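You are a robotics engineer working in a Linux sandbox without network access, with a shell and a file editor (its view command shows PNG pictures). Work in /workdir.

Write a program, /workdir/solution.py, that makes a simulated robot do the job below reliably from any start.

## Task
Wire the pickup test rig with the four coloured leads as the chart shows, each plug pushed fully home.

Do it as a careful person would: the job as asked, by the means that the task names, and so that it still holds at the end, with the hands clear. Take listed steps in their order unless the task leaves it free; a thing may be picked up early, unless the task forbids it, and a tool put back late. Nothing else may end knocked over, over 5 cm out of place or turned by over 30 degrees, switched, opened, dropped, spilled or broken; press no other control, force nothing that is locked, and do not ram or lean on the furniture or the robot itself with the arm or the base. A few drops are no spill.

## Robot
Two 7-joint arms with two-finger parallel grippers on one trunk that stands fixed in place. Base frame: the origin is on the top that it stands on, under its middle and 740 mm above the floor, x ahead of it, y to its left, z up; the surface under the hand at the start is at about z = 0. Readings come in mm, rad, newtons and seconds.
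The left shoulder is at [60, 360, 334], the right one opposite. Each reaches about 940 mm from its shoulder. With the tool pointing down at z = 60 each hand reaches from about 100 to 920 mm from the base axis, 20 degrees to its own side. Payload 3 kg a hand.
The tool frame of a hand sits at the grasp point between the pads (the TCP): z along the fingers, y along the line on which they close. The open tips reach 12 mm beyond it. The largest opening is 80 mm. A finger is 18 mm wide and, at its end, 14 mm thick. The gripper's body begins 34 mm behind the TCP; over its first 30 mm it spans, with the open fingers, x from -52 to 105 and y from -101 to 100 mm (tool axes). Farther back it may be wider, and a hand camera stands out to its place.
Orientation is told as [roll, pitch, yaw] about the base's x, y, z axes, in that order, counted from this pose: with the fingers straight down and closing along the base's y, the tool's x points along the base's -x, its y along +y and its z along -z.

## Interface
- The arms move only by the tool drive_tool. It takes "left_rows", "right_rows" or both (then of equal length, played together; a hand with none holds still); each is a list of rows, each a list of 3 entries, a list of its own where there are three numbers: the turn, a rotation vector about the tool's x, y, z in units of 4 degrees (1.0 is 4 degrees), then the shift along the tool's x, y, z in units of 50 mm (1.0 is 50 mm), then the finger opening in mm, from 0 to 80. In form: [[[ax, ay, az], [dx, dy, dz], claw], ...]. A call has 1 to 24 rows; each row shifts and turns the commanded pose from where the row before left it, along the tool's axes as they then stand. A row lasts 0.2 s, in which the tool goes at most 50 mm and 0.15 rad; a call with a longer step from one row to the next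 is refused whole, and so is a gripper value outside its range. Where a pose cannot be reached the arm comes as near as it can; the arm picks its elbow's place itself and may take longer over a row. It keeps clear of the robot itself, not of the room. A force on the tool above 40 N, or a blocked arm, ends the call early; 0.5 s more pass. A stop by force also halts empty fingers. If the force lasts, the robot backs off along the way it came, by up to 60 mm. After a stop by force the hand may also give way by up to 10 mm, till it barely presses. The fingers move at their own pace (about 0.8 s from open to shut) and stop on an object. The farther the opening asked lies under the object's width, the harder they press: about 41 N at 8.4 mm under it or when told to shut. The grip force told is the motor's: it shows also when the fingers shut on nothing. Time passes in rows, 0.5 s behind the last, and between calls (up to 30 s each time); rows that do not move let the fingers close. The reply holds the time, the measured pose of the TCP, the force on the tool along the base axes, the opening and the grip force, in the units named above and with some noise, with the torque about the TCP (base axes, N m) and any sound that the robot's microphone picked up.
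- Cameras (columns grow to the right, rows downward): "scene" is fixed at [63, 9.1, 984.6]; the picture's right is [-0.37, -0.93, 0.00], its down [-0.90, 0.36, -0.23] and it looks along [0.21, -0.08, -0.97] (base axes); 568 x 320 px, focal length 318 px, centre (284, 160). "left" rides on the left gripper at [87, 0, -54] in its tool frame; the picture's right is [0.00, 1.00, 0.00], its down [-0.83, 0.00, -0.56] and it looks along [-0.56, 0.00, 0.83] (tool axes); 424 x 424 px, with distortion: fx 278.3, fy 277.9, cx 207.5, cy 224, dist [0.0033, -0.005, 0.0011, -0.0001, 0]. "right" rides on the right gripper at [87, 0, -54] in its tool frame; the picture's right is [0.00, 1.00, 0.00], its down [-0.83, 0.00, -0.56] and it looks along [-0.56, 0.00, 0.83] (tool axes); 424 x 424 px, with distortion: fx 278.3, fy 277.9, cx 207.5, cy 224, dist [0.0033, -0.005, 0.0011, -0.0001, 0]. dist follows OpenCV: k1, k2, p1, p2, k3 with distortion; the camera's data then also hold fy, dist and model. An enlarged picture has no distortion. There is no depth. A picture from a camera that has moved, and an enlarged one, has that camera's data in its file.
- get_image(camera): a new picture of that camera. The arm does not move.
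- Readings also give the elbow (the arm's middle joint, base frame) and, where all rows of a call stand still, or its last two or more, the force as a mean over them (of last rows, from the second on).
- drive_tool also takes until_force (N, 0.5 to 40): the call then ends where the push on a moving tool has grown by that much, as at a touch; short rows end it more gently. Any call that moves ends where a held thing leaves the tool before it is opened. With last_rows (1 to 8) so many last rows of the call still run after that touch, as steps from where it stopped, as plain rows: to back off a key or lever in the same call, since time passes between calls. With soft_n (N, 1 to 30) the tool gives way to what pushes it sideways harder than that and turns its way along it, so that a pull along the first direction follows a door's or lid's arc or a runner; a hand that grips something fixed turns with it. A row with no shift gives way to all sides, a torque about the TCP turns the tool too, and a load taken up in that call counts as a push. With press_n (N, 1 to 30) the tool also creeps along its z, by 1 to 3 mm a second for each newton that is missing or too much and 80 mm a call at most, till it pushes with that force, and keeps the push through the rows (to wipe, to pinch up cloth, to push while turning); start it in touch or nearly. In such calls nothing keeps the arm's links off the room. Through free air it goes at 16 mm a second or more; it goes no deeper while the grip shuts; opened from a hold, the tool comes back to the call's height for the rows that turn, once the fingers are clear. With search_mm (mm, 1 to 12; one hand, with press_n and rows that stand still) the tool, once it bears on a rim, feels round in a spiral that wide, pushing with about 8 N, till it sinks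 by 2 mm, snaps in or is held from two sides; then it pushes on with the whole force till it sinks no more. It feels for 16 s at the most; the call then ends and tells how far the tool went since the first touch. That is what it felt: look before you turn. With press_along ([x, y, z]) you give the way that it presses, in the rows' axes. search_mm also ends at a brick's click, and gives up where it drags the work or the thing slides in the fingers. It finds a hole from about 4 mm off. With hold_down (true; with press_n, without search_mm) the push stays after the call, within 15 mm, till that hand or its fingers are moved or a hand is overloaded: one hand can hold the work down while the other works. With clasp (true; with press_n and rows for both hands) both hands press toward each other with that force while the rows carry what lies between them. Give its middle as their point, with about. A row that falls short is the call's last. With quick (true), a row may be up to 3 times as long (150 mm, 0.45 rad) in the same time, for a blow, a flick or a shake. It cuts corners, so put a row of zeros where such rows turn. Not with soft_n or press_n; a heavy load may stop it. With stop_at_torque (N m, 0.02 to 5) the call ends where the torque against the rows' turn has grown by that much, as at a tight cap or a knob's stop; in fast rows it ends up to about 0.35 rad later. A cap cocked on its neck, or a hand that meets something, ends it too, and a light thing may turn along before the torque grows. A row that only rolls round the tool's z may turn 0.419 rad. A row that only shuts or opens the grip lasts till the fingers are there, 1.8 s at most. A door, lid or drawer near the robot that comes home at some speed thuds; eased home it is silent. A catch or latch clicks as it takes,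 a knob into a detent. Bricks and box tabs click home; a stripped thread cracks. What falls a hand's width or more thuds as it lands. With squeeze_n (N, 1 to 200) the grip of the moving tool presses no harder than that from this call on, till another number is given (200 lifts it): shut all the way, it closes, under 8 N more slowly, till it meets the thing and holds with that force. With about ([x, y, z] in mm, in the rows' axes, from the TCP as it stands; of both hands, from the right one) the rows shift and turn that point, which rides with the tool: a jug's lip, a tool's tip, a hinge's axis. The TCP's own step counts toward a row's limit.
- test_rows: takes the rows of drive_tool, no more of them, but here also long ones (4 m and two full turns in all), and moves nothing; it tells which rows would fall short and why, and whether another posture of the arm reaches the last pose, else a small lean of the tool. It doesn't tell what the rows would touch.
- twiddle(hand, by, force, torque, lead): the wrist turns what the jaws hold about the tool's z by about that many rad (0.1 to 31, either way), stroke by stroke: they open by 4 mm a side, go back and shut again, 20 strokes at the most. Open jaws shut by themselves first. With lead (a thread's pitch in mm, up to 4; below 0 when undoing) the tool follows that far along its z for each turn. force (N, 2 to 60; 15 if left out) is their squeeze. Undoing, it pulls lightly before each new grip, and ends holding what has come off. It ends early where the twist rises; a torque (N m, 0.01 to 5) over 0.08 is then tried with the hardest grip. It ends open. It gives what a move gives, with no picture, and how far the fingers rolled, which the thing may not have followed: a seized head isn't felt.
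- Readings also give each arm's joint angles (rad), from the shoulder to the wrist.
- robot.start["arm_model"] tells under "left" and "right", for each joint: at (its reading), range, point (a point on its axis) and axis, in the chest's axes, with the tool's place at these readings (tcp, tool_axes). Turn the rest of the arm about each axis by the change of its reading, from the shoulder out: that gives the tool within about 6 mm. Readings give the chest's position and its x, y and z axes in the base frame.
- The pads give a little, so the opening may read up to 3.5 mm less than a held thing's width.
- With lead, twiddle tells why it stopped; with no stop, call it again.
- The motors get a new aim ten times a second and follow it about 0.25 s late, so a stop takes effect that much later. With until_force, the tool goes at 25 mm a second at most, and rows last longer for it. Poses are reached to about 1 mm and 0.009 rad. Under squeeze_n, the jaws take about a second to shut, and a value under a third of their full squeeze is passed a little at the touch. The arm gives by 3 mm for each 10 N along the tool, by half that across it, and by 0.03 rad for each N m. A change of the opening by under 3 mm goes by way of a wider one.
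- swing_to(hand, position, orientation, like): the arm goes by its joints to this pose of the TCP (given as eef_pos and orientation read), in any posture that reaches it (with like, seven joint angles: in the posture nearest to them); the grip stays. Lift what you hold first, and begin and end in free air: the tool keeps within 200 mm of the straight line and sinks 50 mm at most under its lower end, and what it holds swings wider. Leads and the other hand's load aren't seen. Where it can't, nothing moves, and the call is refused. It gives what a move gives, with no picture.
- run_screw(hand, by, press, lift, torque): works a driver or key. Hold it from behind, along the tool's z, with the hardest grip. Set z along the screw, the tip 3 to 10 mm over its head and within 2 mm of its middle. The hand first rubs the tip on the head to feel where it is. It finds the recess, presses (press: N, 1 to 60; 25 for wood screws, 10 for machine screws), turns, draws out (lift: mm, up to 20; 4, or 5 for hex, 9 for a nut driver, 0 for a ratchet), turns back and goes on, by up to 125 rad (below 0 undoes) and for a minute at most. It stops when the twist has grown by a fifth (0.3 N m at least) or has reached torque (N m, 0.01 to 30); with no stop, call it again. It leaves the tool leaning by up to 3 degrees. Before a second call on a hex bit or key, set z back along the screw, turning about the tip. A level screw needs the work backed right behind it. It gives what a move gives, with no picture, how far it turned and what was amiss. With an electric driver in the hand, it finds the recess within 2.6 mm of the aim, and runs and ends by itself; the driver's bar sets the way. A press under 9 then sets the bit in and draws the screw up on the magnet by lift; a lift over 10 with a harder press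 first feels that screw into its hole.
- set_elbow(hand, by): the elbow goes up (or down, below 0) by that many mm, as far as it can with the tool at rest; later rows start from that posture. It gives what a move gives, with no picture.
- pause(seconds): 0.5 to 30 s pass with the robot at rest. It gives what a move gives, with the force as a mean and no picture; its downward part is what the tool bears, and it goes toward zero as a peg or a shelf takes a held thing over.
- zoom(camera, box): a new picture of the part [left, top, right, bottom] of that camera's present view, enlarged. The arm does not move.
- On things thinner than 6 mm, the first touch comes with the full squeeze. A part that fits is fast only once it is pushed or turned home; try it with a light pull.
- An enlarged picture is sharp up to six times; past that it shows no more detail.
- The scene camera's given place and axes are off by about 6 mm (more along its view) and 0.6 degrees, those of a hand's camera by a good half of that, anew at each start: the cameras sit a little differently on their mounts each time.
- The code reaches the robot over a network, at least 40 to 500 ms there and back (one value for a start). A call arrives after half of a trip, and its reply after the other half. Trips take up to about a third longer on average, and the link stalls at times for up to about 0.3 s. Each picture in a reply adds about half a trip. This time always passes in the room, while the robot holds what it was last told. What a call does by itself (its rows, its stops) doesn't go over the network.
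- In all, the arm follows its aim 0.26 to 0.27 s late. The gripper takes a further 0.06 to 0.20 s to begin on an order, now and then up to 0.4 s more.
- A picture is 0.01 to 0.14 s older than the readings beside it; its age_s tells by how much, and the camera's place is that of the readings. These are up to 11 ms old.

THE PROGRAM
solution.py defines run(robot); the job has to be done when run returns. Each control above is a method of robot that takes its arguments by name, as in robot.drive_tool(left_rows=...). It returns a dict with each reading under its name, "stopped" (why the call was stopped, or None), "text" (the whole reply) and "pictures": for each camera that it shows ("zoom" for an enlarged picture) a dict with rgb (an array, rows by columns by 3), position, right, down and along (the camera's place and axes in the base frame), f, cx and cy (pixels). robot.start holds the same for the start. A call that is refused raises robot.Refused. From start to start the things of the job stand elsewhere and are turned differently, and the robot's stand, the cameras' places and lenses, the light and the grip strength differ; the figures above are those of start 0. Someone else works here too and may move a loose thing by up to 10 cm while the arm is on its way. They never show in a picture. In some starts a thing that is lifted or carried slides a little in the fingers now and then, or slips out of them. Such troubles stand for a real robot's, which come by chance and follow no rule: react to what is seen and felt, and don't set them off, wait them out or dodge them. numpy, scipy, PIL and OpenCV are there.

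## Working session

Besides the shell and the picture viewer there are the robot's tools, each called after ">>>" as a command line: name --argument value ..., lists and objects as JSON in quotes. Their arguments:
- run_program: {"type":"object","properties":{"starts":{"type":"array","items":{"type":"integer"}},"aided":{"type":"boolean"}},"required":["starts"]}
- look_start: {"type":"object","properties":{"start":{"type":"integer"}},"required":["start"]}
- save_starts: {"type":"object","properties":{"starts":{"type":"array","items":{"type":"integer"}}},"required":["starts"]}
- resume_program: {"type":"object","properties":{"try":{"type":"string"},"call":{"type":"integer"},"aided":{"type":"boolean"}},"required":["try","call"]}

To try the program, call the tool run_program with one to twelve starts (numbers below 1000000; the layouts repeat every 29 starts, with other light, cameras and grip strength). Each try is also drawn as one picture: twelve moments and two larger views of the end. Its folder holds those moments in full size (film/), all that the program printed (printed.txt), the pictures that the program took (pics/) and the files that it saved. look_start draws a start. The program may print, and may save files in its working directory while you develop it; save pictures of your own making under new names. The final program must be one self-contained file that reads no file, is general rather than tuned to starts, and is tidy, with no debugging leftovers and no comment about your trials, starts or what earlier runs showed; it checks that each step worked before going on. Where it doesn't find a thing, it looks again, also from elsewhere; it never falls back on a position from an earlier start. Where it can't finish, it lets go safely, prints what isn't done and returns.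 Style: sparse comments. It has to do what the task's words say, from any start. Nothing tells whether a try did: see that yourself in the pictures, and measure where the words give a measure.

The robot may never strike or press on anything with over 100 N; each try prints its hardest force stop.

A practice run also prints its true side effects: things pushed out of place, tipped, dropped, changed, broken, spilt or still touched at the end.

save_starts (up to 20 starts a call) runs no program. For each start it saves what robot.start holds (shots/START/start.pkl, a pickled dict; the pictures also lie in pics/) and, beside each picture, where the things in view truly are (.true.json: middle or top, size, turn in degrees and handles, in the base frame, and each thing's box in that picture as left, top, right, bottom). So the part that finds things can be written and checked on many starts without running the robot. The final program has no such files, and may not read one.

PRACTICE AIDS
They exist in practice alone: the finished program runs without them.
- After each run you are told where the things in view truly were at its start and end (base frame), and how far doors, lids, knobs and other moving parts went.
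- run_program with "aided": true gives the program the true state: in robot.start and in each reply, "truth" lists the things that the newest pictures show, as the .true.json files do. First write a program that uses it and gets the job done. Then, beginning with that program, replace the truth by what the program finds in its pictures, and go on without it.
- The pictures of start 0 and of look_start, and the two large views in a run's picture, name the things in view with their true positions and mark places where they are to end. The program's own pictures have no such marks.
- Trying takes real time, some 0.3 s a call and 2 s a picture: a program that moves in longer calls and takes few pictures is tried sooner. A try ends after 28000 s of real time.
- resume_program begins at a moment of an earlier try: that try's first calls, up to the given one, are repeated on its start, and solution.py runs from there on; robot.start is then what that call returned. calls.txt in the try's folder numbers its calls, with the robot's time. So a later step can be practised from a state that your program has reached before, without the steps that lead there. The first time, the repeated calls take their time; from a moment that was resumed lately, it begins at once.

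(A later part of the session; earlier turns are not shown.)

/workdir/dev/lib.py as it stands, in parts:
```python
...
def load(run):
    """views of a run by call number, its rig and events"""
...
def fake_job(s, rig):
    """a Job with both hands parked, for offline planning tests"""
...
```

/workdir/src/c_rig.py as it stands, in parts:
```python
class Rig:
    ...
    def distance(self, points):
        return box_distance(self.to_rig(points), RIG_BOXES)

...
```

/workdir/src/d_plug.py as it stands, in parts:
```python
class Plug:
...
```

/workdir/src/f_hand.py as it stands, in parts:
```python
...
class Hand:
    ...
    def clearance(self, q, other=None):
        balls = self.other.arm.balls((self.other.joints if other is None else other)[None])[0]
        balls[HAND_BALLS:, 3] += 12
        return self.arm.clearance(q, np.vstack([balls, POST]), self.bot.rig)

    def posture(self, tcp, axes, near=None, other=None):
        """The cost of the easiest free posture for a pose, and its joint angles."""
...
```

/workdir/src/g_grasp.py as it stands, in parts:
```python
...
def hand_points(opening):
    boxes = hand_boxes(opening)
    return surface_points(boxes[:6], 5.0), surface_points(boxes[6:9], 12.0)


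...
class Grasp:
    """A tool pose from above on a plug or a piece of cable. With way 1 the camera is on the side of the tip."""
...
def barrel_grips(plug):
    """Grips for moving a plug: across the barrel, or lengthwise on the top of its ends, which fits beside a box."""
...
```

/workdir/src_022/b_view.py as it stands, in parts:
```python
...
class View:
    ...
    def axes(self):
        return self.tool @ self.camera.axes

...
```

```bash
cd /workdir && cat src/g_grasp.py src/d_plug.py src/d_trace.py src/c_rig.py
```

```text
HOVER = 105.0


@functools.lru_cache(None)
def hand_points(opening):
    boxes = hand_boxes(opening)
    return surface_points(boxes[:6], 5.0), surface_points(boxes[6:9], 12.0)


Grip = collections.namedtuple("Grip", "plug along width opening way skew roll lean reach", defaults=(0, 0, 0, 0))


class Grasp:
    """A tool pose from above on a plug or a piece of cable. With way 1 the camera is on the side of the tip."""

    def __init__(self, rig, grip):
        self.grip, self.plug, self.opening = grip, grip.plug, float(grip.opening)
        self.hand = self.joints = self.cost = None
        self.lengthwise = grip.skew == 90
        slope = np.degrees(np.arcsin(grip.way * self.plug.axis[2]))
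        self.axes = (turn(Z, grip.skew) @ frame(-Z, grip.way * self.plug.axis) @ turn(X, grip.roll)
                     @ turn(Y, grip.lean + slope - np.clip(slope, -12, 12)))
        held = self.plug.at(grip.along)
        lowest = held[2] + RELIEF_R if self.lengthwise else rig.floor(held) + 1.6
        tips = np.array([[x, y, 11.8] for x in (-7, 7) for y in (-self.opening / 2 - 14, self.opening / 2 + 14)])
        self.depth = max(1.5, ((tips @ self.axes[2]).min() + held[2] - lowest) / self.axes[2, 2])
        self.tcp = held - self.depth * self.axes[:, 2]
        self.leeway = 1.5 if self.lengthwise else 10.8 - self.depth

    def clearance(self, rig, others):
        fingers, body = (self.tcp + points @ self.axes.T for points in hand_points(self.opening))
        points = np.vstack([fingers, body])
        gap = min(rig.distance(points[points[:, 2] < 70]).min(initial=50), body[:, 2].min() - 16)
        if not self.lengthwise:
            gap = min(gap, self.plug.distance(fingers).min() + 1, 4 * (10.4 - self.depth))
        for other in others if gap > 0 else []:
            if np.linalg.norm(other.middle - self.tcp) < 170:
                near = points[np.linalg.norm(points - other.middle, axis=1) < TIP + 10]
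                gap = min(gap, other.distance(near).min(initial=50))
        return gap

    def clutter(self, view):
        """How much of the ground under the fingertips is covered by leads, and between them by other leads."""
        half, xs = self.opening / 2, np.arange(-9, 10, 3)
        under = level_grid(xs, np.outer([-1, 1], half + np.arange(-2, 16, 3)).ravel(), 9)
        between = level_grid(xs, np.outer([-1, 1], np.linspace(5, half, 3)).ravel(), 9)
        areas = [(under, colour) for colour in COLOURS] + [(between, c) for c in COLOURS if c != self.plug.colour]
        return max(ramp(view.sample(view.map(colour), area @ self.axes.T + self.tcp), 0.3, 0.8).mean()
                   for area, colour in areas if not (self.lengthwise and colour == self.plug.colour))


def shaft_grips(plug):
    """Grips from which the plug can be handed over, each with its cost."""
    options = itertools.product((20, 14), (0, -12, 12, -24, 24), (0, -4, 4, -8, 8), (0, 10, -10))
    return [(abs(skew) / 10 + abs(roll) / 5 + abs(lean) / 10 + (opening < 20),
             Grip(plug, 24, 2 * SHAFT_R, opening, 1, skew, roll, lean)) for opening, skew, roll, lean in options]


def barrel_grips(plug):
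    """Grips for moving a plug: across the barrel, or lengthwise on the top of its ends, which fits beside a box."""
    grips = [(abs(skew) / 10 + (opening < 26), Grip(plug, BARREL_MIDDLE, 2 * BARREL_R, opening, way, skew))
             for opening, way, skew in itertools.product((26, 21), (1, -1), (0, -15, 15))]
    for aside, way in itertools.product((0, -3, 3, -5, 5), (1, -1)) if abs(plug.axis[2]) < 0.12 else []:
        moved = Plug(plug.colour, plug.middle + aside * np.cross(Z, plug.axis), plug.axis)
        grips.append((2 + abs(aside) / 3, Grip(moved, BARREL_MIDDLE, BARREL_FRONT - BARREL_REAR, 44, way, 90)))
    return grips


def cable_grips(colour, path):
    """Grips on a cable that is given from its loose plug on; the nearer to the plug, the better."""
    grips = []
    for k in range(2, min(len(path) - 1, 34), 2):
        tangent = unit(path[k - 1] - path[k + 1])
        if abs(tangent[2]) < 0.75:
            piece, reach = Plug(colour, np.r_[path[k, :2], max(path[k, 2], 6.0)], tangent * [1, 1, 0]), k * CABLE_STEP
            grips += [(abs(reach - 20) / 20 + abs(skew) / 15 + 3 * abs(tangent[2]) + (opening < 26),
                       Grip(piece, 0, 2 * CABLE_R, opening, way, skew, reach=reach))
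                      for opening, way, skew in itertools.product((26, 18), (1, -1), (0, -25, 25))]
    return grips


def plan_grasp(grips, hands, others, view):
    """The cheapest of the grips that one of the hands can reach without touching anything else, or None."""
    tickets, postures_left = itertools.count(), 70
    queue = sorted((cost, next(tickets), grip, None, None) for cost, grip in grips)
    while queue and hands:
        cost, _, grip, hand, joints = heapq.heappop(queue)
        rig = hands[0].bot.rig
        grasp = Grasp(rig, grip)
        if hand is None:
            gap = grasp.clearance(rig, others)
            if gap > 0.8:
                cost += max(0, 4 - gap) + 20 * grasp.clutter(view) + 1
                for hand in hands:
                    heapq.heappush(queue, (cost, next(tickets), grip, hand, None))
        elif joints is not None:
            if all(hand.posture(grasp.tcp + up * Z, grasp.axes, joints)[0] < 30 for up in (HOVER, TRAVEL_Z - 13)):
                grasp.hand, grasp.joints, grasp.cost = hand, joints, cost
                return grasp
        elif postures_left:
            postures_left -= 1
            strain, joints = hand.posture(grasp.tcp, grasp.axes)
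            if joints is not None:
                cost += strain + 0.25 * (joints[6] + 0.8) ** 2 - 1
                heapq.heappush(queue, (cost, next(tickets), grip, hand, joints))
    return None


class Plug:
    def __init__(self, colour, middle, axis, score=0.0):
        self.colour, self.middle, self.axis, self.score = colour, middle, unit(axis), score

    def at(self, along):
        return self.middle + along * self.axis

    def distance(self, points):
        return np.minimum(segment_distance(points, self.at(TAIL + 4), self.at(BARREL_FRONT - 4)) - BARREL_R,
                          segment_distance(points, self.at(0), self.at(TIP - SHAFT_R)) - SHAFT_R)

    def same_as(self, other):
        return np.linalg.norm(self.at(BARREL_MIDDLE) - other.at(BARREL_MIDDLE)) < 11

    def in_base(self, tcp, axes):
        return Plug(self.colour, tcp + axes @ self.middle, axes @ self.axis, self.score)

    def in_fingers(self, tcp, axes):
        """The plug in the frame of a tool whose shut fingers have centred it."""
        return Plug(self.colour, (self.middle - tcp) @ axes * [1, 0, 1], self.axis @ axes * [1, 0, 1], self.score)


def outline_probes(blur):
    """Pairs of points just in and outside the barrel's outline, in the axes of probe_points."""
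    inner, outer = [], []
    for d, side in itertools.product((0.5 * blur, 1.5 * blur), (-1, 1)):
        for along in np.linspace(BARREL_REAR + 2, BARREL_FRONT - 2, 7):
            inner.append([along, side * (BARREL_R - d), 0, 0])
            outer.append([along, side * (BARREL_R + d), 0, 0])
        for end, way in ((BARREL_FRONT, 1), (BARREL_REAR, -1)):
            for across in (4.2, 5.4):
                rim = way * np.sqrt(BARREL_R ** 2 - across ** 2)
                inner.append([end, side * across, rim, -way * d])
                outer.append([end, side * across, rim, way * d])
    return np.array(inner), np.array(outer)


BODY_PROBES = np.array([[s, n, 0, 0] for s in np.linspace(-22, 4, 6) for n in (-4, 0, 4)])
TAIL_PROBES = np.array([[s, n, 0, 0] for s in (-30, -32, -34) for n in (-1.3, 1.3)])
SHAFT_PROBES = np.array([[s, n, 0, 0] for s in (16, 22, 28, 33) for n in (-1.3, 1.3)])


def probe_points(view, middles, axes, probes):
    """Probes count along the axis, across it, toward the end's rim, and along the axis as the picture shows it."""
    sight = unit(middles - view.eye)
    across = unit(np.cross(axes, sight))
    flat, depth = np.cross(sight, across), np.cross(across, axes)
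    rim = depth * np.sign((depth * flat).sum(-1, keepdims=True))
    return middles[:, None] + probes @ np.stack([axes, across, rim, flat], 1)


def probes_seen(view, plug, probes):
    slant = plug.axis @ unit(plug.middle - view.eye)
    beyond = probes[:, 0] - BARREL_FRONT if slant > 0 else BARREL_REAR - probes[:, 0]
    behind_barrel = (beyond > 0) & (beyond * np.sqrt(1 - slant ** 2) < BARREL_R * abs(slant) + 1)
    return view.sees(probe_points(view, plug.middle[None], plug.axis[None], probes)) & ~behind_barrel


def plug_scores(view, near, middles, axes, blur):
    """How well plugs at these poses near another one fit the view (about 1 at best), and how much of it shows."""
    groups = [*outline_probes(blur), BODY_PROBES, TAIL_PROBES, SHAFT_PROBES]
    cuts = np.cumsum([len(group) for group in groups])[:-1]
    points = probe_points(view, middles, axes, np.vstack(groups))
    values, black = (np.split(view.sample(view.map(name), points), cuts, 1) for name in (near.colour, "black"))
    seen = np.split(probes_seen(view, near, np.vstack(groups)), cuts, 1)
    ground = np.median(values[1], 1, keepdims=True)
    terms = [(0.55, np.clip(values[0] - values[1], -1, 1), seen[0] & seen[1]),
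             (0.2, 2 * ramp(values[2] - ground, 0, 0.8) - 1, seen[2]),
             (0.2, black[3] - ramp(values[3], 0, 1), seen[3]), (0.05, 1 - 2 * black[4], seen[4])]
    return (sum(weight * (value * shown).mean(1) for weight, value, shown in terms),
            sum(weight * shown.mean() for weight, _, shown in terms))


def refine(plug, views, shifts, tilts, rounds=6, blur=2.0):
    """The best fit near a pose; the rows of shifts (mm) and tilts (rad) span the freedom that it has."""
    random = np.random.default_rng(0)
    shifts, tilts = np.reshape(shifts, (-1, 3)), np.reshape(tilts, (-1, 3))
    start = plug
    mean = np.zeros(len(shifts) + len(tilts))
    spread = np.eye(len(mean))

    def poses(x):
        return start.middle + x[:, :len(shifts)] @ shifts, unit(start.axis + x[:, len(shifts):] @ tilts)

    for width in np.geomspace(blur, 0.8, rounds):
        x = random.multivariate_normal(mean, spread, 300)
        total = sum(plug_scores(view, plug, *poses(x), width)[0] for view in views)
        best = x[np.argsort(0.004 * (x ** 2).sum(1) - total)[:25]]
        mean, spread = best.mean(0), 1.5 * np.cov(best.T) + 1e-4 * np.eye(len(mean))
        plug = Plug(plug.colour, *(v[0] for v in poses(mean[None])))
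    fits = [plug_scores(view, plug, plug.middle[None], plug.axis[None], 1.6) for view in views]
    plug.score = sum(fit[0] for fit, _ in fits) / max(sum(shown for _, shown in fits), 0.7)
    return plug


def refine_loose(plug, views, rig, mm):
    """Fits a loose plug; it is taken to lie flat unless it clearly does not."""
    side = unit(np.cross(Z, plug.axis))
    free = refine(plug, views, mm * np.eye(3), mm / 35 * np.array([side, np.cross(plug.axis, side)]), 7)
    rest = rig.floor(free.at(BARREL_MIDDLE)) * (free.middle[2] > 25) + BARREL_R
    flat = Plug(plug.colour, free.middle * [1, 1, 0] + rest * Z, free.axis * [1, 1, 0])
    flat = refine(flat, views, 2 * np.eye(3)[:2], 0.05 * side, 5)
    return flat if flat.score > free.score - 0.12 or free.at(BARREL_MIDDLE)[2] < rest + 1.5 else free


def rough_scores(view, colour, middles, axes):
    inside = [[s, n, 0, 0] for s in (-23, -9, 5) for n in (-3.5, 3.5)]
    outside = [[s, side * n, 0, 0] for s, n in ((-21, 10), (-9, 10), (3, 10), (-30, 5), (12, 5)) for side in (-1, 1)]
    points = probe_points(view, middles, axes, np.array(inside + outside + [[-30, 0, 0, 0], [-33, 0, 0, 0]], float))
    values, black = view.sample(view.map(colour), points), view.sample(view.map("black"), points[:, -2:])
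    ground = np.median(values[:, 6:16], 1, keepdims=True)
    values = ramp(values - np.minimum(ground, 0.3), 0, 0.8)
    return 0.75 * (values[:, :6].mean(1) - values[:, 6:16].mean(1)) + 0.25 * black.mean(1)


def lying_plugs(view, colour, allowed):
    """What looks like plugs of one colour on the table, best first."""
    grid = level_grid(np.arange(0.0, 640, 1.5), np.arange(-520.0, 420, 1.5), BARREL_R)
    disc = cv2.getStructuringElement(cv2.MORPH_ELLIPSE, (7, 7)).astype(np.float32)
    filled = cv2.filter2D(np.maximum(view.sample(view.map(colour), grid), -0.5), -1, disc / disc.sum())
    bumps = cv2.morphologyEx(filled, cv2.MORPH_TOPHAT, np.ones((27, 27))) * (filled > 0.3) * view.frames(grid)
    seeds, bumps = grid[::2, ::2][bumps[::2, ::2] > 0.6], bumps[::2, ::2][bumps[::2, ::2] > 0.6]
    seeds = seeds[allowed(seeds)][np.argsort(-bumps[allowed(seeds)])[:2500]]
    if not len(seeds):
        return []
    bearings = np.radians(np.arange(0, 360, 12))
    axes = np.tile(np.column_stack([np.cos(bearings), np.sin(bearings), 0 * bearings]), (len(seeds), 1))
    barrels = np.repeat(seeds, len(bearings), 0)
    middles = barrels - axes * BARREL_MIDDLE
    scores = np.concatenate([rough_scores(view, colour, middles[i:i + 6000], axes[i:i + 6000])
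                             for i in range(0, len(axes), 6000)])
    found = []
    for _ in range(6):
        k = scores.argmax()
        if scores[k] < 0.35:
            break
        rough, side = Plug(colour, middles[k], axes[k]), np.cross(Z, axes[k])
        scores[rough.distance(barrels) < 3] = 0
        plug = refine(rough, [view], [2.5 * axes[k], 1.5 * side], 0.1 * side, 4)
        if plug.score > 0.4 and not any(plug.same_as(other) for other in found):
            found.append(plug)
    return sorted(found, key=lambda plug: -plug.score)


def place_in_depth(plug, view, views, rig):
    """Slides and tilts a plug along the lines of sight of one view till it fits all of them."""
    heights = np.array(list(itertools.product(np.arange(4.0, 130, 3), repeat=2)))
    rear, front = (view.at_height(view.project(plug.at(along)), z[:, None])
                   for along, z in zip((BARREL_REAR, BARREL_FRONT), heights.T))
    fits = abs(np.linalg.norm(front - rear, axis=1) / (BARREL_FRONT - BARREL_REAR) - 1) < 0.2
    axes = unit(front - rear)[fits]
    middles = (front + rear)[fits] / 2 - BARREL_MIDDLE * axes
    total = sum(rough_scores(other, plug.colour, middles, axes) * other.frames(middles) for other in views)
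    above = heights[fits] - BARREL_R - rig.floor(middles)[:, None]
    k = (total + 0.25 * (abs(above).max(1) < 1.6) - 0.5 * (rig.distance(middles) < -3)).argmax()
    return Plug(plug.colour, middles[k], axes[k], total[k] / len(views))


def standing_height(home, views):
    """How far a plug in a socket stands above its home at least, or None if it is not there.

    It is known by its dark cable relief in the middle of the barrel's coloured end.
    """
    heights, face = np.arange(-4, 26, 0.25), BARREL_REAR + 3
    ring = [[face, 5.7 * np.sin(a), 5.7 * np.cos(a), 0] for a in np.radians(np.arange(-90, 91, 30))]
    relief = [[face - s, n, r, 0] for s, r in ((1, 3.0), (3, 2.5), (5, 2.0)) for n in (-1.5, 0, 1.5)]
    found = []
    for view in views:
        points = probe_points(view, home.middle + heights[:, None] * Z, np.tile(-Z, (len(heights), 1)),
                              np.array(ring + relief, float))
        light, colour = (np.split(view.sample(view.map(name), points), [len(ring)], 1)
                         for name in ("light", home.colour))
        scores = (light[0].mean(1) - light[1].mean(1)) * (0.4 + 0.6 * ramp(colour[0].mean(1), 0, 0.3))
        scores *= view.sees(points).all(1)
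        if scores.max() > 0.6:
            slant = np.linalg.norm(unit(home.middle - view.eye)[:2])
            found.append((scores.max() * slant, heights[scores.argmax()] - 1.2 / (slant + 0.01)))
    return max(found)[1] if found else None


def cable_scores(view, colour, points, tangents, rig):
    """How much a view looks like a cable at these points; where it cannot tell, a little above nothing."""
    across = unit(np.cross(tangents, points - view.eye))
    probes = points[:, None] + np.array([-5.0, -0.8, 0.8, 5])[:, None] * across[:, None]
    values = view.sample(view.map(colour), probes)
    middle = values[:, 1:3].mean(1)
    ridge = np.clip(middle - (values[:, 0] + values[:, 3]) / 2, 0, 0.7) / 0.7 * ramp(middle, 0, 0.3)
    behind_box = rig.distance(points + (view.eye - points) * ((40 - points[:, 2:]) / view.eye[2]).clip(0)) < 0
    return np.where(view.sees(points) & ~behind_box, ridge, 0.15)


def trace_cable(plug, views, rig, length):
    """Points along the cable from a plug's tail on, as far as the views bear them out."""
    random = np.random.default_rng(0)
    paths = plug.at(TAIL) + random.normal(0, 1.5, (200, 1, 3))
    tangents, gains = unit(random.normal(0, 0.15, (200, 3)) - plug.axis), np.zeros((200, 1))
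    for _ in range(int(length / CABLE_STEP)):
        parent = np.repeat(np.arange(len(paths)), 16)
        bend = random.normal(0, 0.17, (len(parent), 3))
        ahead = unit(tangents[parent] + bend)
        points = paths[parent, -1] + CABLE_STEP * ahead
        scores = np.array([cable_scores(view, plug.colour, points, ahead, rig) for view in views])
        buried = np.maximum(1 - points[:, 2], 0) + np.maximum(-rig.distance(points) - 3, 0)
        gain = (scores.mean(0) + np.sort(scores, 0)[-2]) / 2 - 0.8 * (bend ** 2).sum(1) - 0.2 * buried
        order = np.argsort(-gains[parent].sum(1) - gain)
        cells = np.column_stack([points[order] / 2, ahead[order] * 4]).round()
        keep = order[np.sort(np.unique(cells, axis=0, return_index=True)[1])[:400]]
        paths = np.concatenate([paths[parent[keep]], points[keep, None]], 1)
        tangents, gains = ahead[keep], np.column_stack([gains[parent[keep]], gain[keep]])
    return paths[0, :np.cumsum(gains[0] - 0.3).argmax() + 1]
class Rig:
    def __init__(self, x, y, yaw):
        self.origin, self.yaw, self.axes = np.array([x, y, 0.0]), yaw, turn(Z, yaw)
        self.sockets = self.to_base(np.array([[0, along, SOCKET_Z] for along in SOCKET_Y]))

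    def to_base(self, points):
        return self.origin + np.asarray(points, float) @ self.axes.T

    def to_rig(self, points):
        return (points - self.origin) @ self.axes

    def distance(self, points):
        return box_distance(self.to_rig(points), RIG_BOXES)

    def floor(self, points):
        """The height of the table or of the boxes' tops under these points."""
        return np.where(self.distance(points * [1, 1, 0] + 20 * Z) < 0, RIG_BOXES[0, 1, 2], 0.0)


def hole_scores(view, grid, step):
    """How much each grid point looks like a hole that is darker than its nut all the way round."""
    light = cv2.GaussianBlur(view.sample(view.map("light"), grid, cv2.INTER_CUBIC), (0, 0), 0.4 / step)
    n = int(7 / step)
    y, x = np.mgrid[-n:n + 1, -n:n + 1] * step
    radius, bearing = np.hypot(x, y), np.arctan2(y, x)
    scores = []
    for k in range(8):
        sector = np.cos(bearing - k * np.pi / 4) > 0.9
        nut = sector & (radius > 4.3) & (radius < 5.9)
        hole = sector & (radius < 3.0) | (radius < 1.2)
        scores.append(cv2.filter2D(light, -1, (nut / nut.sum() - hole / hole.sum()).astype(np.float32)))
    return np.sort(scores, 0)[:3].mean(0)


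def find_rig(view):
    grid = level_grid(np.arange(240.0, 620), np.arange(-560.0, 440), SOCKET_Z)
    scores = np.clip(cv2.dilate(hole_scores(view, grid, 1.0), np.ones((5, 5))), 0, 1) * view.frames(grid, 8)
    scores, grid = cv2.GaussianBlur(scores.astype(np.float32), (0, 0), 1)[::2, ::2], grid[::2, ::2]
    best = (0.0, None)
    for yaw in np.arange(-20, 20.1, 0.5):
        shifts = SOCKET_Y[:, None] * turn(Z, yaw)[:2, 1] / 2
        total = sum(cv2.warpAffine(scores, np.array([[1, 0, -dy], [0, 1, -dx]]), scores.shape[::-1])
                    for dx, dy in shifts)
        top = np.unravel_index(total.argmax(), total.shape)
        if total[top] > best[0]:
            best = (total[top], Rig(*grid[top][:2], yaw))
    return best[1] if best[0] > 3.8 else None


def find_hole(view, near, reach):
    """The pixel of the socket hole within reach of a point, or None."""
    if not view.sees(near + np.array([[6, 6, 0], [6, -6, 0], [-6, 6, 0], [-6, -6, 0]]), 4).all():
        return None
    offsets = np.arange(-reach - 8, reach + 8.1, 0.25)
    grid = level_grid(near[0] + offsets, near[1] + offsets, SOCKET_Z)
    scores = hole_scores(view, grid, 0.25) * (np.linalg.norm(grid - near, axis=-1) < reach + 1.5)
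    top = np.unravel_index(scores.argmax(), scores.shape)
    if scores[top] < 0.4 or np.linalg.norm(grid[top] - near) > reach:
        return None
    weight = np.clip(scores - 0.8 * scores[top], 0, None) * (np.linalg.norm(grid - grid[top], axis=-1) < 2.5)
    return view.project((grid * weight[..., None]).sum((0, 1)) / weight.sum())


def calibrate(views, rig):
    """Fits the seats of the cameras and the place of the rig to the socket holes in all views."""
    cameras = list(dict.fromkeys(view.camera for view in views))
    given = [(camera.place, camera.axes) for camera in cameras]

    def place(x):
        for camera, (seat, axes), change in zip(cameras, given, x[3:].reshape(-1, 6)):
            camera.place, camera.axes = seat + 4 * change[:3], axes @ spin(0.006 * change[3:])
        return Rig(*x[:3])

    def misses(x):
        sockets = place(x).sockets
        return np.array([view.at_height(pixel, SOCKET_Z)[:2] - sockets[k, :2] for view, k, pixel in holes])

    x = np.r_[rig.origin[:2], rig.yaw, np.zeros(6 * len(cameras))]
    for reach in (14, 3):
        sockets = place(x).sockets
        holes = [(view, k, find_hole(view, socket, reach)) for view in views for k, socket in enumerate(sockets)]
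        holes = [hole for hole in holes if hole[2] is not None]
        if len(holes) < 6:
            break
        x = least_squares(lambda x: np.r_[misses(x).ravel() / 0.2, x[3:]], x, loss="soft_l1").x
    good = [hole for hole, miss in zip(holes, misses(x)) if np.linalg.norm(miss) < 0.8]
    if len({k for _, k, _ in good}) < 6 or any(sum(v.camera is c for v, _, _ in good) < 10 for c in cameras):
        place(np.zeros_like(x))
        return None
    return place(x)
```

```bash
cd /workdir && cat dev/debug.py dev/lib.py dev/t18.py; awk '$1>=60 && $1<=100' runs/023_start21/log.txt | sed 's/ q \[[^]]*\]//; s/swing err \[[^]]*\]/sw/' | grep -v '   look' | cut -c1-260
```

```text
# ---------------- development wrapper ----------------
import pickle, time, traceback, functools
np.set_printoptions(precision=1, suppress=True, linewidth=200)
JOB = []; LOG = open('log.txt', 'w'); DBG = dict(views=[], events=[], n=0, clock=0, truth=None)
def log(*a):
    print('%3d %5.1f' % (DBG['n'], DBG['clock']), *a, file=LOG); LOG.flush()
def show(v):
    if isinstance(v, Plug): return '<%s %s %s %.2f>' % (v.colour, v.middle, np.array2string(v.axis, precision=3), v.score)
    if isinstance(v, Grasp): return '<G %s %s %s>' % (v.hand.name, v.tcp, (v.grip.width, v.grip.reach, v.opening, np.array(Rotation.from_matrix(v.axes@DOWN).as_euler('xyz',True)), round(float(v.cost),1)))
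    if isinstance(v, Hand): return v.name
    if isinstance(v, View): return 'v%d' % v.number
    if isinstance(v, (list, tuple)): return '[' + ' '.join(show(x) for x in v) + ']'
    if isinstance(v, float): return '%.1f' % v
    return str(v)[:90] if not hasattr(v, '__next__') else ''
class Spy:
    def __init__(s, robot): s._r = robot; s.start = robot.start; s.Refused = robot.Refused
    def __getattr__(s, name):
        def f(**kw):
            try: r = getattr(s._r, name)(**kw)
            except s.Refused as e:
                log('     . REFUSED', name, np.array(kw.get('position', 0)), np.array(kw.get('like', 0)), str(e)[:60]); raise
            DBG['n'] += 1; DBG['clock'] = r.get('clock', DBG['clock'])
            if name in ('zoom', 'get_image'): DBG['truth'] = r.get('truth')
            elif name == 'test_rows':
                if 'short' in r['text']: log('   test', r['text'][:130])
            else:
                extra = [l.split('; the commanded')[0][:150] for l in r['text'].split('\n') if not l.startswith(('left_', 'right_', 'chest', 'clock', 'stops so', 'hardest press')) and 'joints allow' not in l]
                opts = {k: v for k, v in kw.items() if not k.endswith('_rows') and k not in ('press_along', 'like', 'orientation', 'hand', 'position')}
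                if 'position' in kw: opts = 'swing err %s' % (np.array(r[kw['hand'] + '_eef_pos']) - kw['position'])
                for h in ('left', 'right'):
                    if h + '_rows' in kw or kw.get('hand') == h:
                        log('     .', h[0], len(kw.get(h + '_rows', [])), opts or '', np.array(r[h + '_eef_pos']), 'F', np.array(r[h + '_force']),
                            'g', r[h + '_finger_gap'], 'q', np.array(r[h + '_joint angles']), *extra)
            return r
        return f
def traced(cls, name, args=True):
    inner = getattr(cls, name)
    @functools.wraps(inner)
    def f(self, *a, **k):
        log('>', name, show([x for x in a if not isinstance(x, list)]) if args else '')
        try: r = inner(self, *a, **k)
        except Trouble as t:
            log('!!', name, t)
            if not hasattr(t, 'seen'):
                t.seen = 1
                if name in ('hand_over', 'insert', 'take', 'look_again', 'lift', 'reseat'): [self.bot.robot.get_image(camera=c) for c in ('left', 'right')]
            raise
        if r is not None: log('<', name, show(r)[:400] if name != 'view_rig' else '')
        if name == 'find': log('      truth', [t[1:] for t in DBG['plugs'] if t[0] == a[0]])
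        if name == 'learn_wiring': log('   wiring', self.wiring, [v for v in self.serves.values()])
        if name == 'inspect': log('   seated', sorted(self.seated), self.high)
        return r
    setattr(cls, name, f)
for _n in 'view_rig learn_wiring look_at_socket inspect find look_again take lift open_spot carry relocate hand_over push_home insert reseat wire fetch step lay_down'.split(): traced(Job, _n)
_plan = plan_grasp
def plan_grasp(*a):
    t = time.process_time(); g = _plan(*a); log('   plan', show(a[0][0][1][0]) if a[0] else '', show(g), '%.1fs' % (time.process_time() - t)); return g
_trace = trace_cable
def trace_cable(plug, views, *a):
    p = _trace(plug, views, *a); DBG['events'].append(('trace', vars(plug), [v.number for v in views], p)); log('   trace', len(p) * 6, p[0], p[-1], p[::5, 2].round()); return p
_height = standing_height
def standing_height(home, views):
    h = _height(home, views); T = [t[1][2] for t in DBG['plugs'] if t[0] == home.colour and np.linalg.norm((t[1] - home.middle)[:2]) < 6]
    log('   height', home.colour, round(home.middle[1]), show(h), T); return h
_look = Hand.look
def look(self, *a, **k):
    v = _look(self, *a, **k); v.number = DBG['n']
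    import sys
    tag = sys._getframe(1).f_code.co_name
    if tag.startswith('<'): tag = sys._getframe(2).f_code.co_name
    T = DBG['truth']; T = T.get('things', T) if isinstance(T, dict) else T
    plugs = [(t['name'].split()[0], t['centre'], t.get('tilt')) for t in T or [] if 'plug' in t['name']]; DBG['plugs'] = plugs
    DBG['views'].append(dict(n=v.number, tag=tag, hand=self.name, f=v.f, centre=v.centre, hands=v.hands, truth=plugs, seated={k: p.colour for k, p in JOB[0].seated.items()}))
    log('   look', self.name, tag, 'x%.1f' % (v.f / self.camera.f))
    return v
Hand.look = look
def run(robot):
    job = Job(Spy(robot)); JOB.append(job); t0 = time.time()
    try:
        globals().get('main', Job.run)(job); job.report(); print(dict(job.setbacks))
    except Exception:
        traceback.print_exc(file=LOG); print(traceback.format_exc()[-400:])
    finally:
        rig = job.bot.rig
        pickle.dump(dict(views=DBG['views'], events=DBG['events'], rig=rig and (*rig.origin[:2], rig.yaw),
                         cams={h.name: vars(h.camera) for h in job.bot.hands}), open('dbg.pkl', 'wb'))
        log('real', round(time.time() - t0)); LOG.close()
import sys,pickle,time,json,glob,os
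exec(''.join(open(f).read() for f in sorted(glob.glob('/workdir/src/*.py'))))
sys.path.insert(0,'/workdir/dev'); from grid import grid
np.set_printoptions(precision=2,suppress=True,linewidth=190)
def start(s): return pickle.load(open(f'/workdir/shots/{s}/start.pkl','rb'))
def load(run):
    """views of a run by call number, its rig and events"""
    d=pickle.load(open(f'/workdir/runs/{run}/dbg.pkl','rb')); files=sorted(glob.glob(f'/workdir/runs/{run}/pics/*_zoom.png'),key=lambda f:int(os.path.basename(f).split('_')[0]))
    cams={}
    for h,c in d['cams'].items(): cams[h]=Camera.__new__(Camera); vars(cams[h]).update(c)
    V={}
    for m,f in zip(d['views'],files[len(files)-len(d['views']):]):
        v=View(dict(rgb=cv2.imread(f)[...,::-1].copy(),f=m['f'],cx=m['centre'][0],cy=m['centre'][1]),cams[m['hand']],m['hands']); v.meta=m; v.file=f; V[m['n']]=v
    return V,d['rig'] and Rig(*d['rig']),d['events']
def P(d): return Plug(d['colour'],d['middle'],d['axis'],d['score'])
def draw(v,plugs,size=None):
    im=v.rgb[...,::-1].copy()
    for i,p in enumerate(plugs):
        col=[(0,255,0),(255,0,255),(255,255,0)][i%3]
        a,b=outline_probes(0); pts=v.project(probe_points(v,p.middle[None],p.axis[None],np.vstack([a,[[TIP,0,0,0],[TAIL,0,0,0]]]))[0])
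        for x in pts: cv2.circle(im,tuple(np.round(x).astype(int)),1,col,-1)
    return im
def fake_job(s, rig):
    """a Job with both hands parked, for offline planning tests"""
    class R: pass
    r=R(); r.start=dict(start(s)); job=Job(r); bot=job.bot; bot.rig=rig
    for h in bot.hands:
        q=h.arm.postures(*h.parking); q=q[h.arm.strain(q).argmin()]
        bot.reading[h.name+'_joint angles']=q; bot.reading[h.name+'_eef_pos']=h.parking[0]
    return job
exec(open('/workdir/dev/lib.py').read())
ims=[]
for a in sys.argv[2:]:
    run,n=a.split(':'); V,rig,E=load(f'{sys.argv[1]}_start{run}'); n=int(n)
    k=max(k for k in V if k<=n); im=V[k].rgb[...,::-1].copy(); cv2.putText(im,f'{run}:{k} {V[k].meta["tag"]}',(5,20),0,0.7,(0,255,0),2); ims.append(im)
cv2.imwrite('v/t.png',grid(ims,4,330))
 60 109.1      . r 0 sw [ 410.  -192.7  136.5] F [ 0.2  1.3 -0.5] g 13.3
 61 110.0      . r 0 sw [ 410.3 -192.4  103.1] F [-0.2 -0.5 -0.5] g 13.3
 62 111.7      . r 5 {'until_force': 5} [ 410.7 -193.4   88. ] F [ 0.1  0.  -2.9] g 13.3 stopped in row 5 (right hand): the force on the tool changed by as much as was asked
 62 111.7 > push_home [right <white [-6.6  0.  16.6] [-0.394 -0.     0.919] 0.91> 6 False]
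 63 115.1      . r 14 {'press_n': 18, 'soft_n': 1} [ 411.  -192.8   70.8] F [-1.4 -2.9 17. ] g 13.3 heard: snap
 64 116.9      . r 1  [ 411.  -192.7   70.8] F [ 0.1 -0.2  0.5] g 19.9
 65 117.8      . r 0 sw [ 424.8 -192.6  102.6] F [-0.7  0.  -0.3] g 19.9
 66 122.7      . r 9 {'until_force': 5} [ 399.6 -191.6  204.7] F [ 0.1  0.4 -0.1] g 19.9
 67 126.3      . r 0 sw [ 419.8 -330.5  500.3] F [-0.1 -0.3  0.2] g 19.9
 68 127.7      . r 1  [ 419.9 -330.4  500.1] F [-0.9  0.9  0.8] g 80.0
 68 127.7 > inspect []
 70 127.7    height white -193 -0.8 [51.0]
 70 127.7    seated [6] {}
 70 127.7 > step []
 72 127.7 > find [white]
 74 127.7 < find [[<white [ 362.  -127.9    7. ] [-0.104  0.995  0.   ] 0.86> [v73 v74]]]
 74 127.7       truth [([410.0, -193.0, 51.0], 0), ([362.0, -127.0, 7.0], 90)]
 74 127.7    plan <white [ 362.  -127.9    7. ] [-0.104  0.995  0.   ] 0.86> None 0.3s
 74 127.7    plan <white [ 362.  -127.9    7. ] [-0.104  0.995  0.   ] 0.86> None 0.3s
 74 127.7 > fetch [white]
 75 136.0      . r 0 sw [ 330.  -128.1  330.1] F [ 0.4 -0.3  0.1] g 80.0
 77 136.0 > find [white]
 79 136.0 < find [[<white [ 361.8 -126.9    7. ] [-0.111  0.994  0.   ] 0.92> [v78 v79]]]
 79 136.0       truth [([410.0, -193.0, 51.0], 0), ([362.0, -127.0, 7.0], 90)]
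 82 142.9      . r 0 sw [ 419.5 -330.2  500.3] F [-0.2  0.1  0.3] g 80.0
 82 142.9    plan <white [ 361.8 -126.9    7. ] [-0.111  0.994  0.   ] 0.92> None 0.3s
 83 142.9 > relocate [<white [ 361.8 -126.9    7. ] [-0.111  0.994  0.   ] 0.92>]
 83 142.9    plan <white [ 361.8 -126.9    7. ] [-0.111  0.994  0.   ] 0.92> None 0.1s
 83 142.9    trace 222 [ 365.  -159.9    7.4] [ 332.  -338.2   52.5] [ 7.  6. 10. 17. 24. 31. 40. 50.]
 83 142.9    plan <white [ 365.8 -171.9    7.6] [-0.074  0.997  0.   ] 0.00> <G left [ 367.1 -231.3   13.4] (4.4, 72.0, 26.0, array([  0. ,   0. , -85.8]), 5.7)> 0.3s
 83 142.9 > open_spot [<white [ 361.8 -126.9    7. ] [-0.111  0.994  0.   ] 0.92> <G left [ 367.1 -231.3   13.4] (4.4, 72.0, 26.0, array([  0. ,   0. , -85.8]), 5.7)> v80]
 83 142.9    plan <white [299.7 -75.    7. ] [-0.111  0.994  0.   ] 0.00> <G left [297.  -51.1  13.4] (6.4, 0, 20.0, array([  0. ,   0. , -83.7]), 1.0)> 0.1s
 83 142.9 < open_spot [-62.1  51.9   0. ]
 83 142.9 > carry [<G left [ 367.1 -231.3   13.4] (4.4, 72.0, 26.0, array([  0. ,   0. , -85.8]), 5.7)> <white [ 361.8 -126.9    7. ] [-0.111  0.994  0.   ] 0.92> [-62.1  51.9   0. ]]
 83 142.9 > take [<G left [ 367.1 -231.3   13.4] (4.4, 72.0, 26.0, array([  0. ,   0. , -85.8]), 5.7)>]
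 84 163.0      . l 0 sw [ 366.6 -231.4  204.6] F [-0.4  0.2 -0.2] g 80.1
 85 164.4      . l 1  [ 366.7 -231.2  204.6] F [ 0.  -0.2 -0.1] g 26.0
 86 165.4      . l 0 sw [ 367.1 -231.7  118.9] F [0.1 0.8 0.3] g 26.0
 87 166.5      . l 0 sw [ 367.5 -231.7   34.6] F [0.  0.2 6.5] g 26.0
 88 167.8      . l 5 {'until_force': 4} [ 367.8 -231.7   29.6] F [-0.7 -0.2  3.6] g 26.0 stopped in row 4 (left hand): the force on the tool changed by as much as was asked
 89 168.6      . l 1  [ 368.  -231.1   29.8] F [-0.4 -0.8  1.7] g 26.0
 89 168.6 !! take the fingers came down on something
 91 168.6 !! carry the fingers came down on something
 91 168.6 !! relocate the fingers came down on something
 91 168.6 !! fetch the fingers came down on something
 92 176.3      . l 15 {'until_force': 5} [ 366.8 -230.9  203.9] F [-0.6 -0.4  0. ] g 26.0
 93 179.2      . l 0 sw [419.7 330.3 499.8] F [-0.5  1.2  0. ] g 26.0
 94 180.6      . l 1  [419.7 329.8 499.6] F [-0.5  0.1 -0.6] g 80.2
 94 180.6 > inspect []
 96 180.6    height white -193 -1.8 [51.0]
 96 180.6    seated [6] {}
 96 180.6 > step []
 98 180.6 > find [white]
100 180.6 < find [[<white [ 360.2 -125.3    7. ] [-0.189  0.982  0.   ] 0.85> [v99 v100]]]
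100 180.6       truth [([410.0, -193.0, 51.0], 1), ([360.0, -125.0, 7.0], 90)]
100 180.6    plan <white [ 360.2 -125.3    7. ] [-0.189  0.982  0.   ] 0.85> None 0.4s
100 180.6    plan <white [ 360.2 -125.3    7. ] [-0.189  0.982  0.   ] 0.85> None 0.3s
100 180.6 > fetch [white]
```

```bash
cd /workdir && python3 dev/t18.py 023 21:76 21:78 21:80 21:81 21:82 21:83 21:230 21:234 && ls runs/023_start21/pics | grep -v json | grep -v zoom | head -40
```

```text
000_left.png
000_right.png
000_scene.png
111_left.png
112_right.png
143_left.png
144_right.png
174_left.png
175_right.png
278_left.png
279_right.png
297_left.png
298_right.png
329_left.png
330_right.png
350_left.png
351_right.png
612_left.png
613_right.png
632_left.png
633_right.png
```

View /workdir/v/t.png

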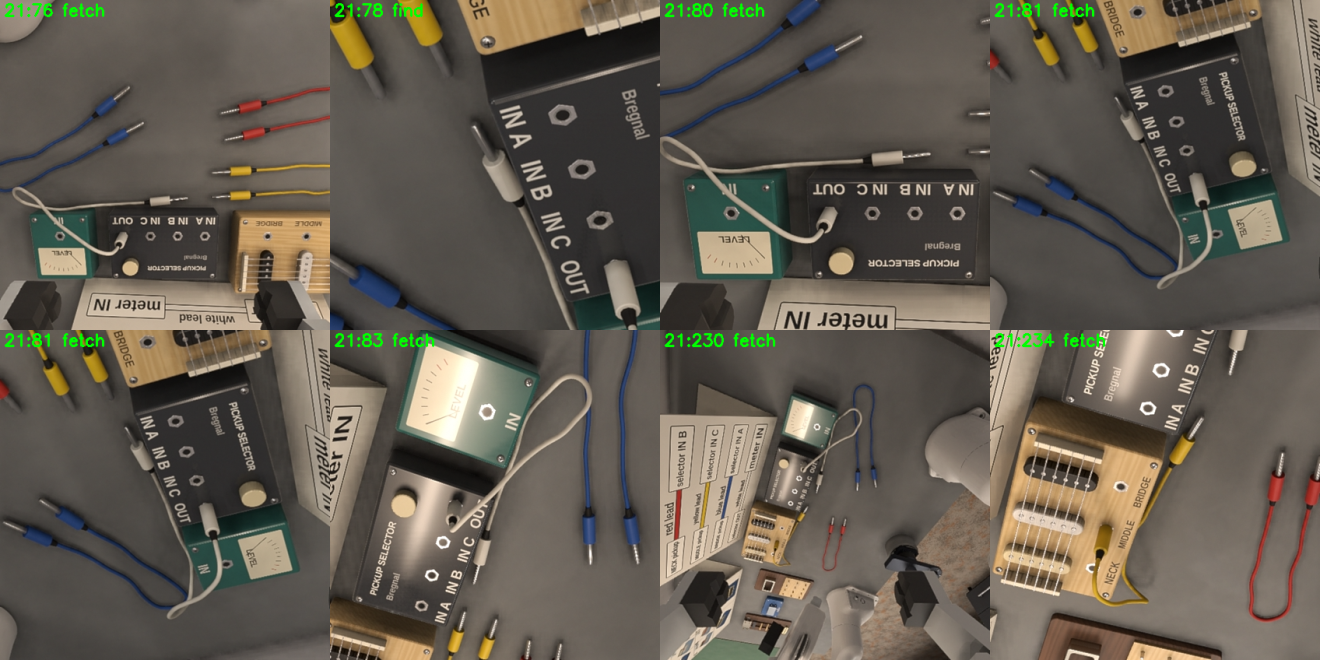

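```bash
cd /workdir && cat > dev/t21.py <<'EOF'
exec(open('/workdir/dev/lib.py').read())
V,rig,E=load('023_start21'); job=fake_job(21,rig)
print(rig.origin,rig.yaw)
plug=Plug('white',np.array([361.8,-126.9,7.]),np.array([-0.111,0.994,0]))
seated=[Plug('white',rig.sockets[6]*[1,1,0]+51*Z,-Z)]
for c,g in barrel_grips(plug):
    G=Grasp(rig,g)
    f,b=(G.tcp+p@G.axes.T for p in hand_points(G.opening))
    print(round(c,1),g.skew,g.way,G.tcp,round(G.clearance(rig,seated),1),round(rig.distance(f).min(),1),round(rig.distance(b).min(),1),round(seated[0].distance(b).min(),1), [round(h.posture(G.tcp,G.axes)[0],1) for h in job.bot.hands])
EOF
ls shots | head -40 | tr '\n' ' '; python3 dev/t21.py
```

```text
0 1 10 11 12 13 14 15 16 17 18 19 2 20 21 22 23 24 25 26 27 28 29 3 30 4 5 6 7 8 9 [409.66 -69.93   0.  ] 0.008707715583664998
0.0 0 1 [ 362.8  -135.84   13.4 ] -20.4 -20.4 4.4 18.3 [np.float64(0.3), np.float64(1.5)]
1.5 -15 1 [ 362.8  -135.84   13.4 ] -20.4 -20.4 -6.8 19.4 [np.float64(0.3), np.float64(1.6)]
1.5 15 1 [ 362.8  -135.84   13.4 ] -20.4 -20.4 4.4 12.2 [np.float64(0.3), np.float64(1.5)]
0.0 0 -1 [ 362.8  -135.84   13.4 ] -20.4 -20.4 4.4 22.8 [np.float64(0.4), np.float64(1.5)]
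1.5 -15 -1 [ 362.8  -135.84   13.4 ] -20.4 -20.4 -6.8 19.4 [np.float64(1.1), np.float64(1.5)]
1.5 15 -1 [ 362.8  -135.84   13.4 ] -20.4 -20.4 4.4 3.6 [np.float64(0.3), np.float64(1.5)]
1.0 0 1 [ 362.8  -135.84   13.4 ] -19.5 -19.5 4.4 18.3 [np.float64(0.3), np.float64(1.5)]
2.5 -15 1 [ 362.8  -135.84   13.4 ] -19.8 -19.8 -6.8 19.4 [np.float64(0.3), np.float64(1.6)]
2.5 15 1 [ 362.8  -135.84   13.4 ] -20.2 -20.2 4.4 12.2 [np.float64(0.3), np.float64(1.5)]
1.0 0 -1 [ 362.8  -135.84   13.4 ] -19.5 -19.5 4.4 22.8 [np.float64(0.4), np.float64(1.5)]
2.5 -15 -1 [ 362.8  -135.84   13.4 ] -19.8 -19.8 -6.8 19.4 [np.float64(1.1), np.float64(1.5)]
2.5 15 -1 [ 362.8  -135.84   13.4 ] -20.2 -20.2 4.4 3.6 [np.float64(0.3), np.float64(1.5)]
2.0 90 1 [ 362.8  -135.84   23.1 ] -2.7 -2.7 14.1 10.6 [np.float64(0.3), np.float64(1.4)]
2.0 90 -1 [ 362.8  -135.84   23.1 ] -2.7 -2.7 14.1 10.6 [np.float64(0.3), np.float64(1.4)]
3.0 90 1 [ 365.78 -135.51   23.1 ] -5.7 -5.7 14.1 7.7 [np.float64(0.7), np.float64(1.7)]
3.0 90 -1 [ 365.78 -135.51   23.1 ] -5.7 -5.7 14.1 7.7 [np.float64(0.7), np.float64(1.7)]
3.0 90 1 [ 359.82 -136.18   23.1 ] -0.9 -0.9 14.1 13.5 [np.float64(0.1), np.float64(1.2)]
3.0 90 -1 [ 359.82 -136.18   23.1 ] -0.9 -0.9 14.1 13.5 [np.float64(0.1), np.float64(1.2)]
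3.7 90 1 [ 367.77 -135.29   23.1 ] -7.7 -7.7 14.1 5.7 [np.float64(1.0), np.float64(2.1)]
3.7 90 -1 [ 367.77 -135.29   23.1 ] -7.7 -7.7 14.1 5.7 [np.float64(1.0), np.float64(2.1)]
3.7 90 1 [ 357.83 -136.4    23.1 ] 0.6 0.6 14.1 15.5 [np.float64(0.0), np.float64(1.2)]
3.7 90 -1 [ 357.83 -136.4    23.1 ] 0.6 0.6 14.1 15.5 [np.float64(0.0), np.float64(1.2)]
```

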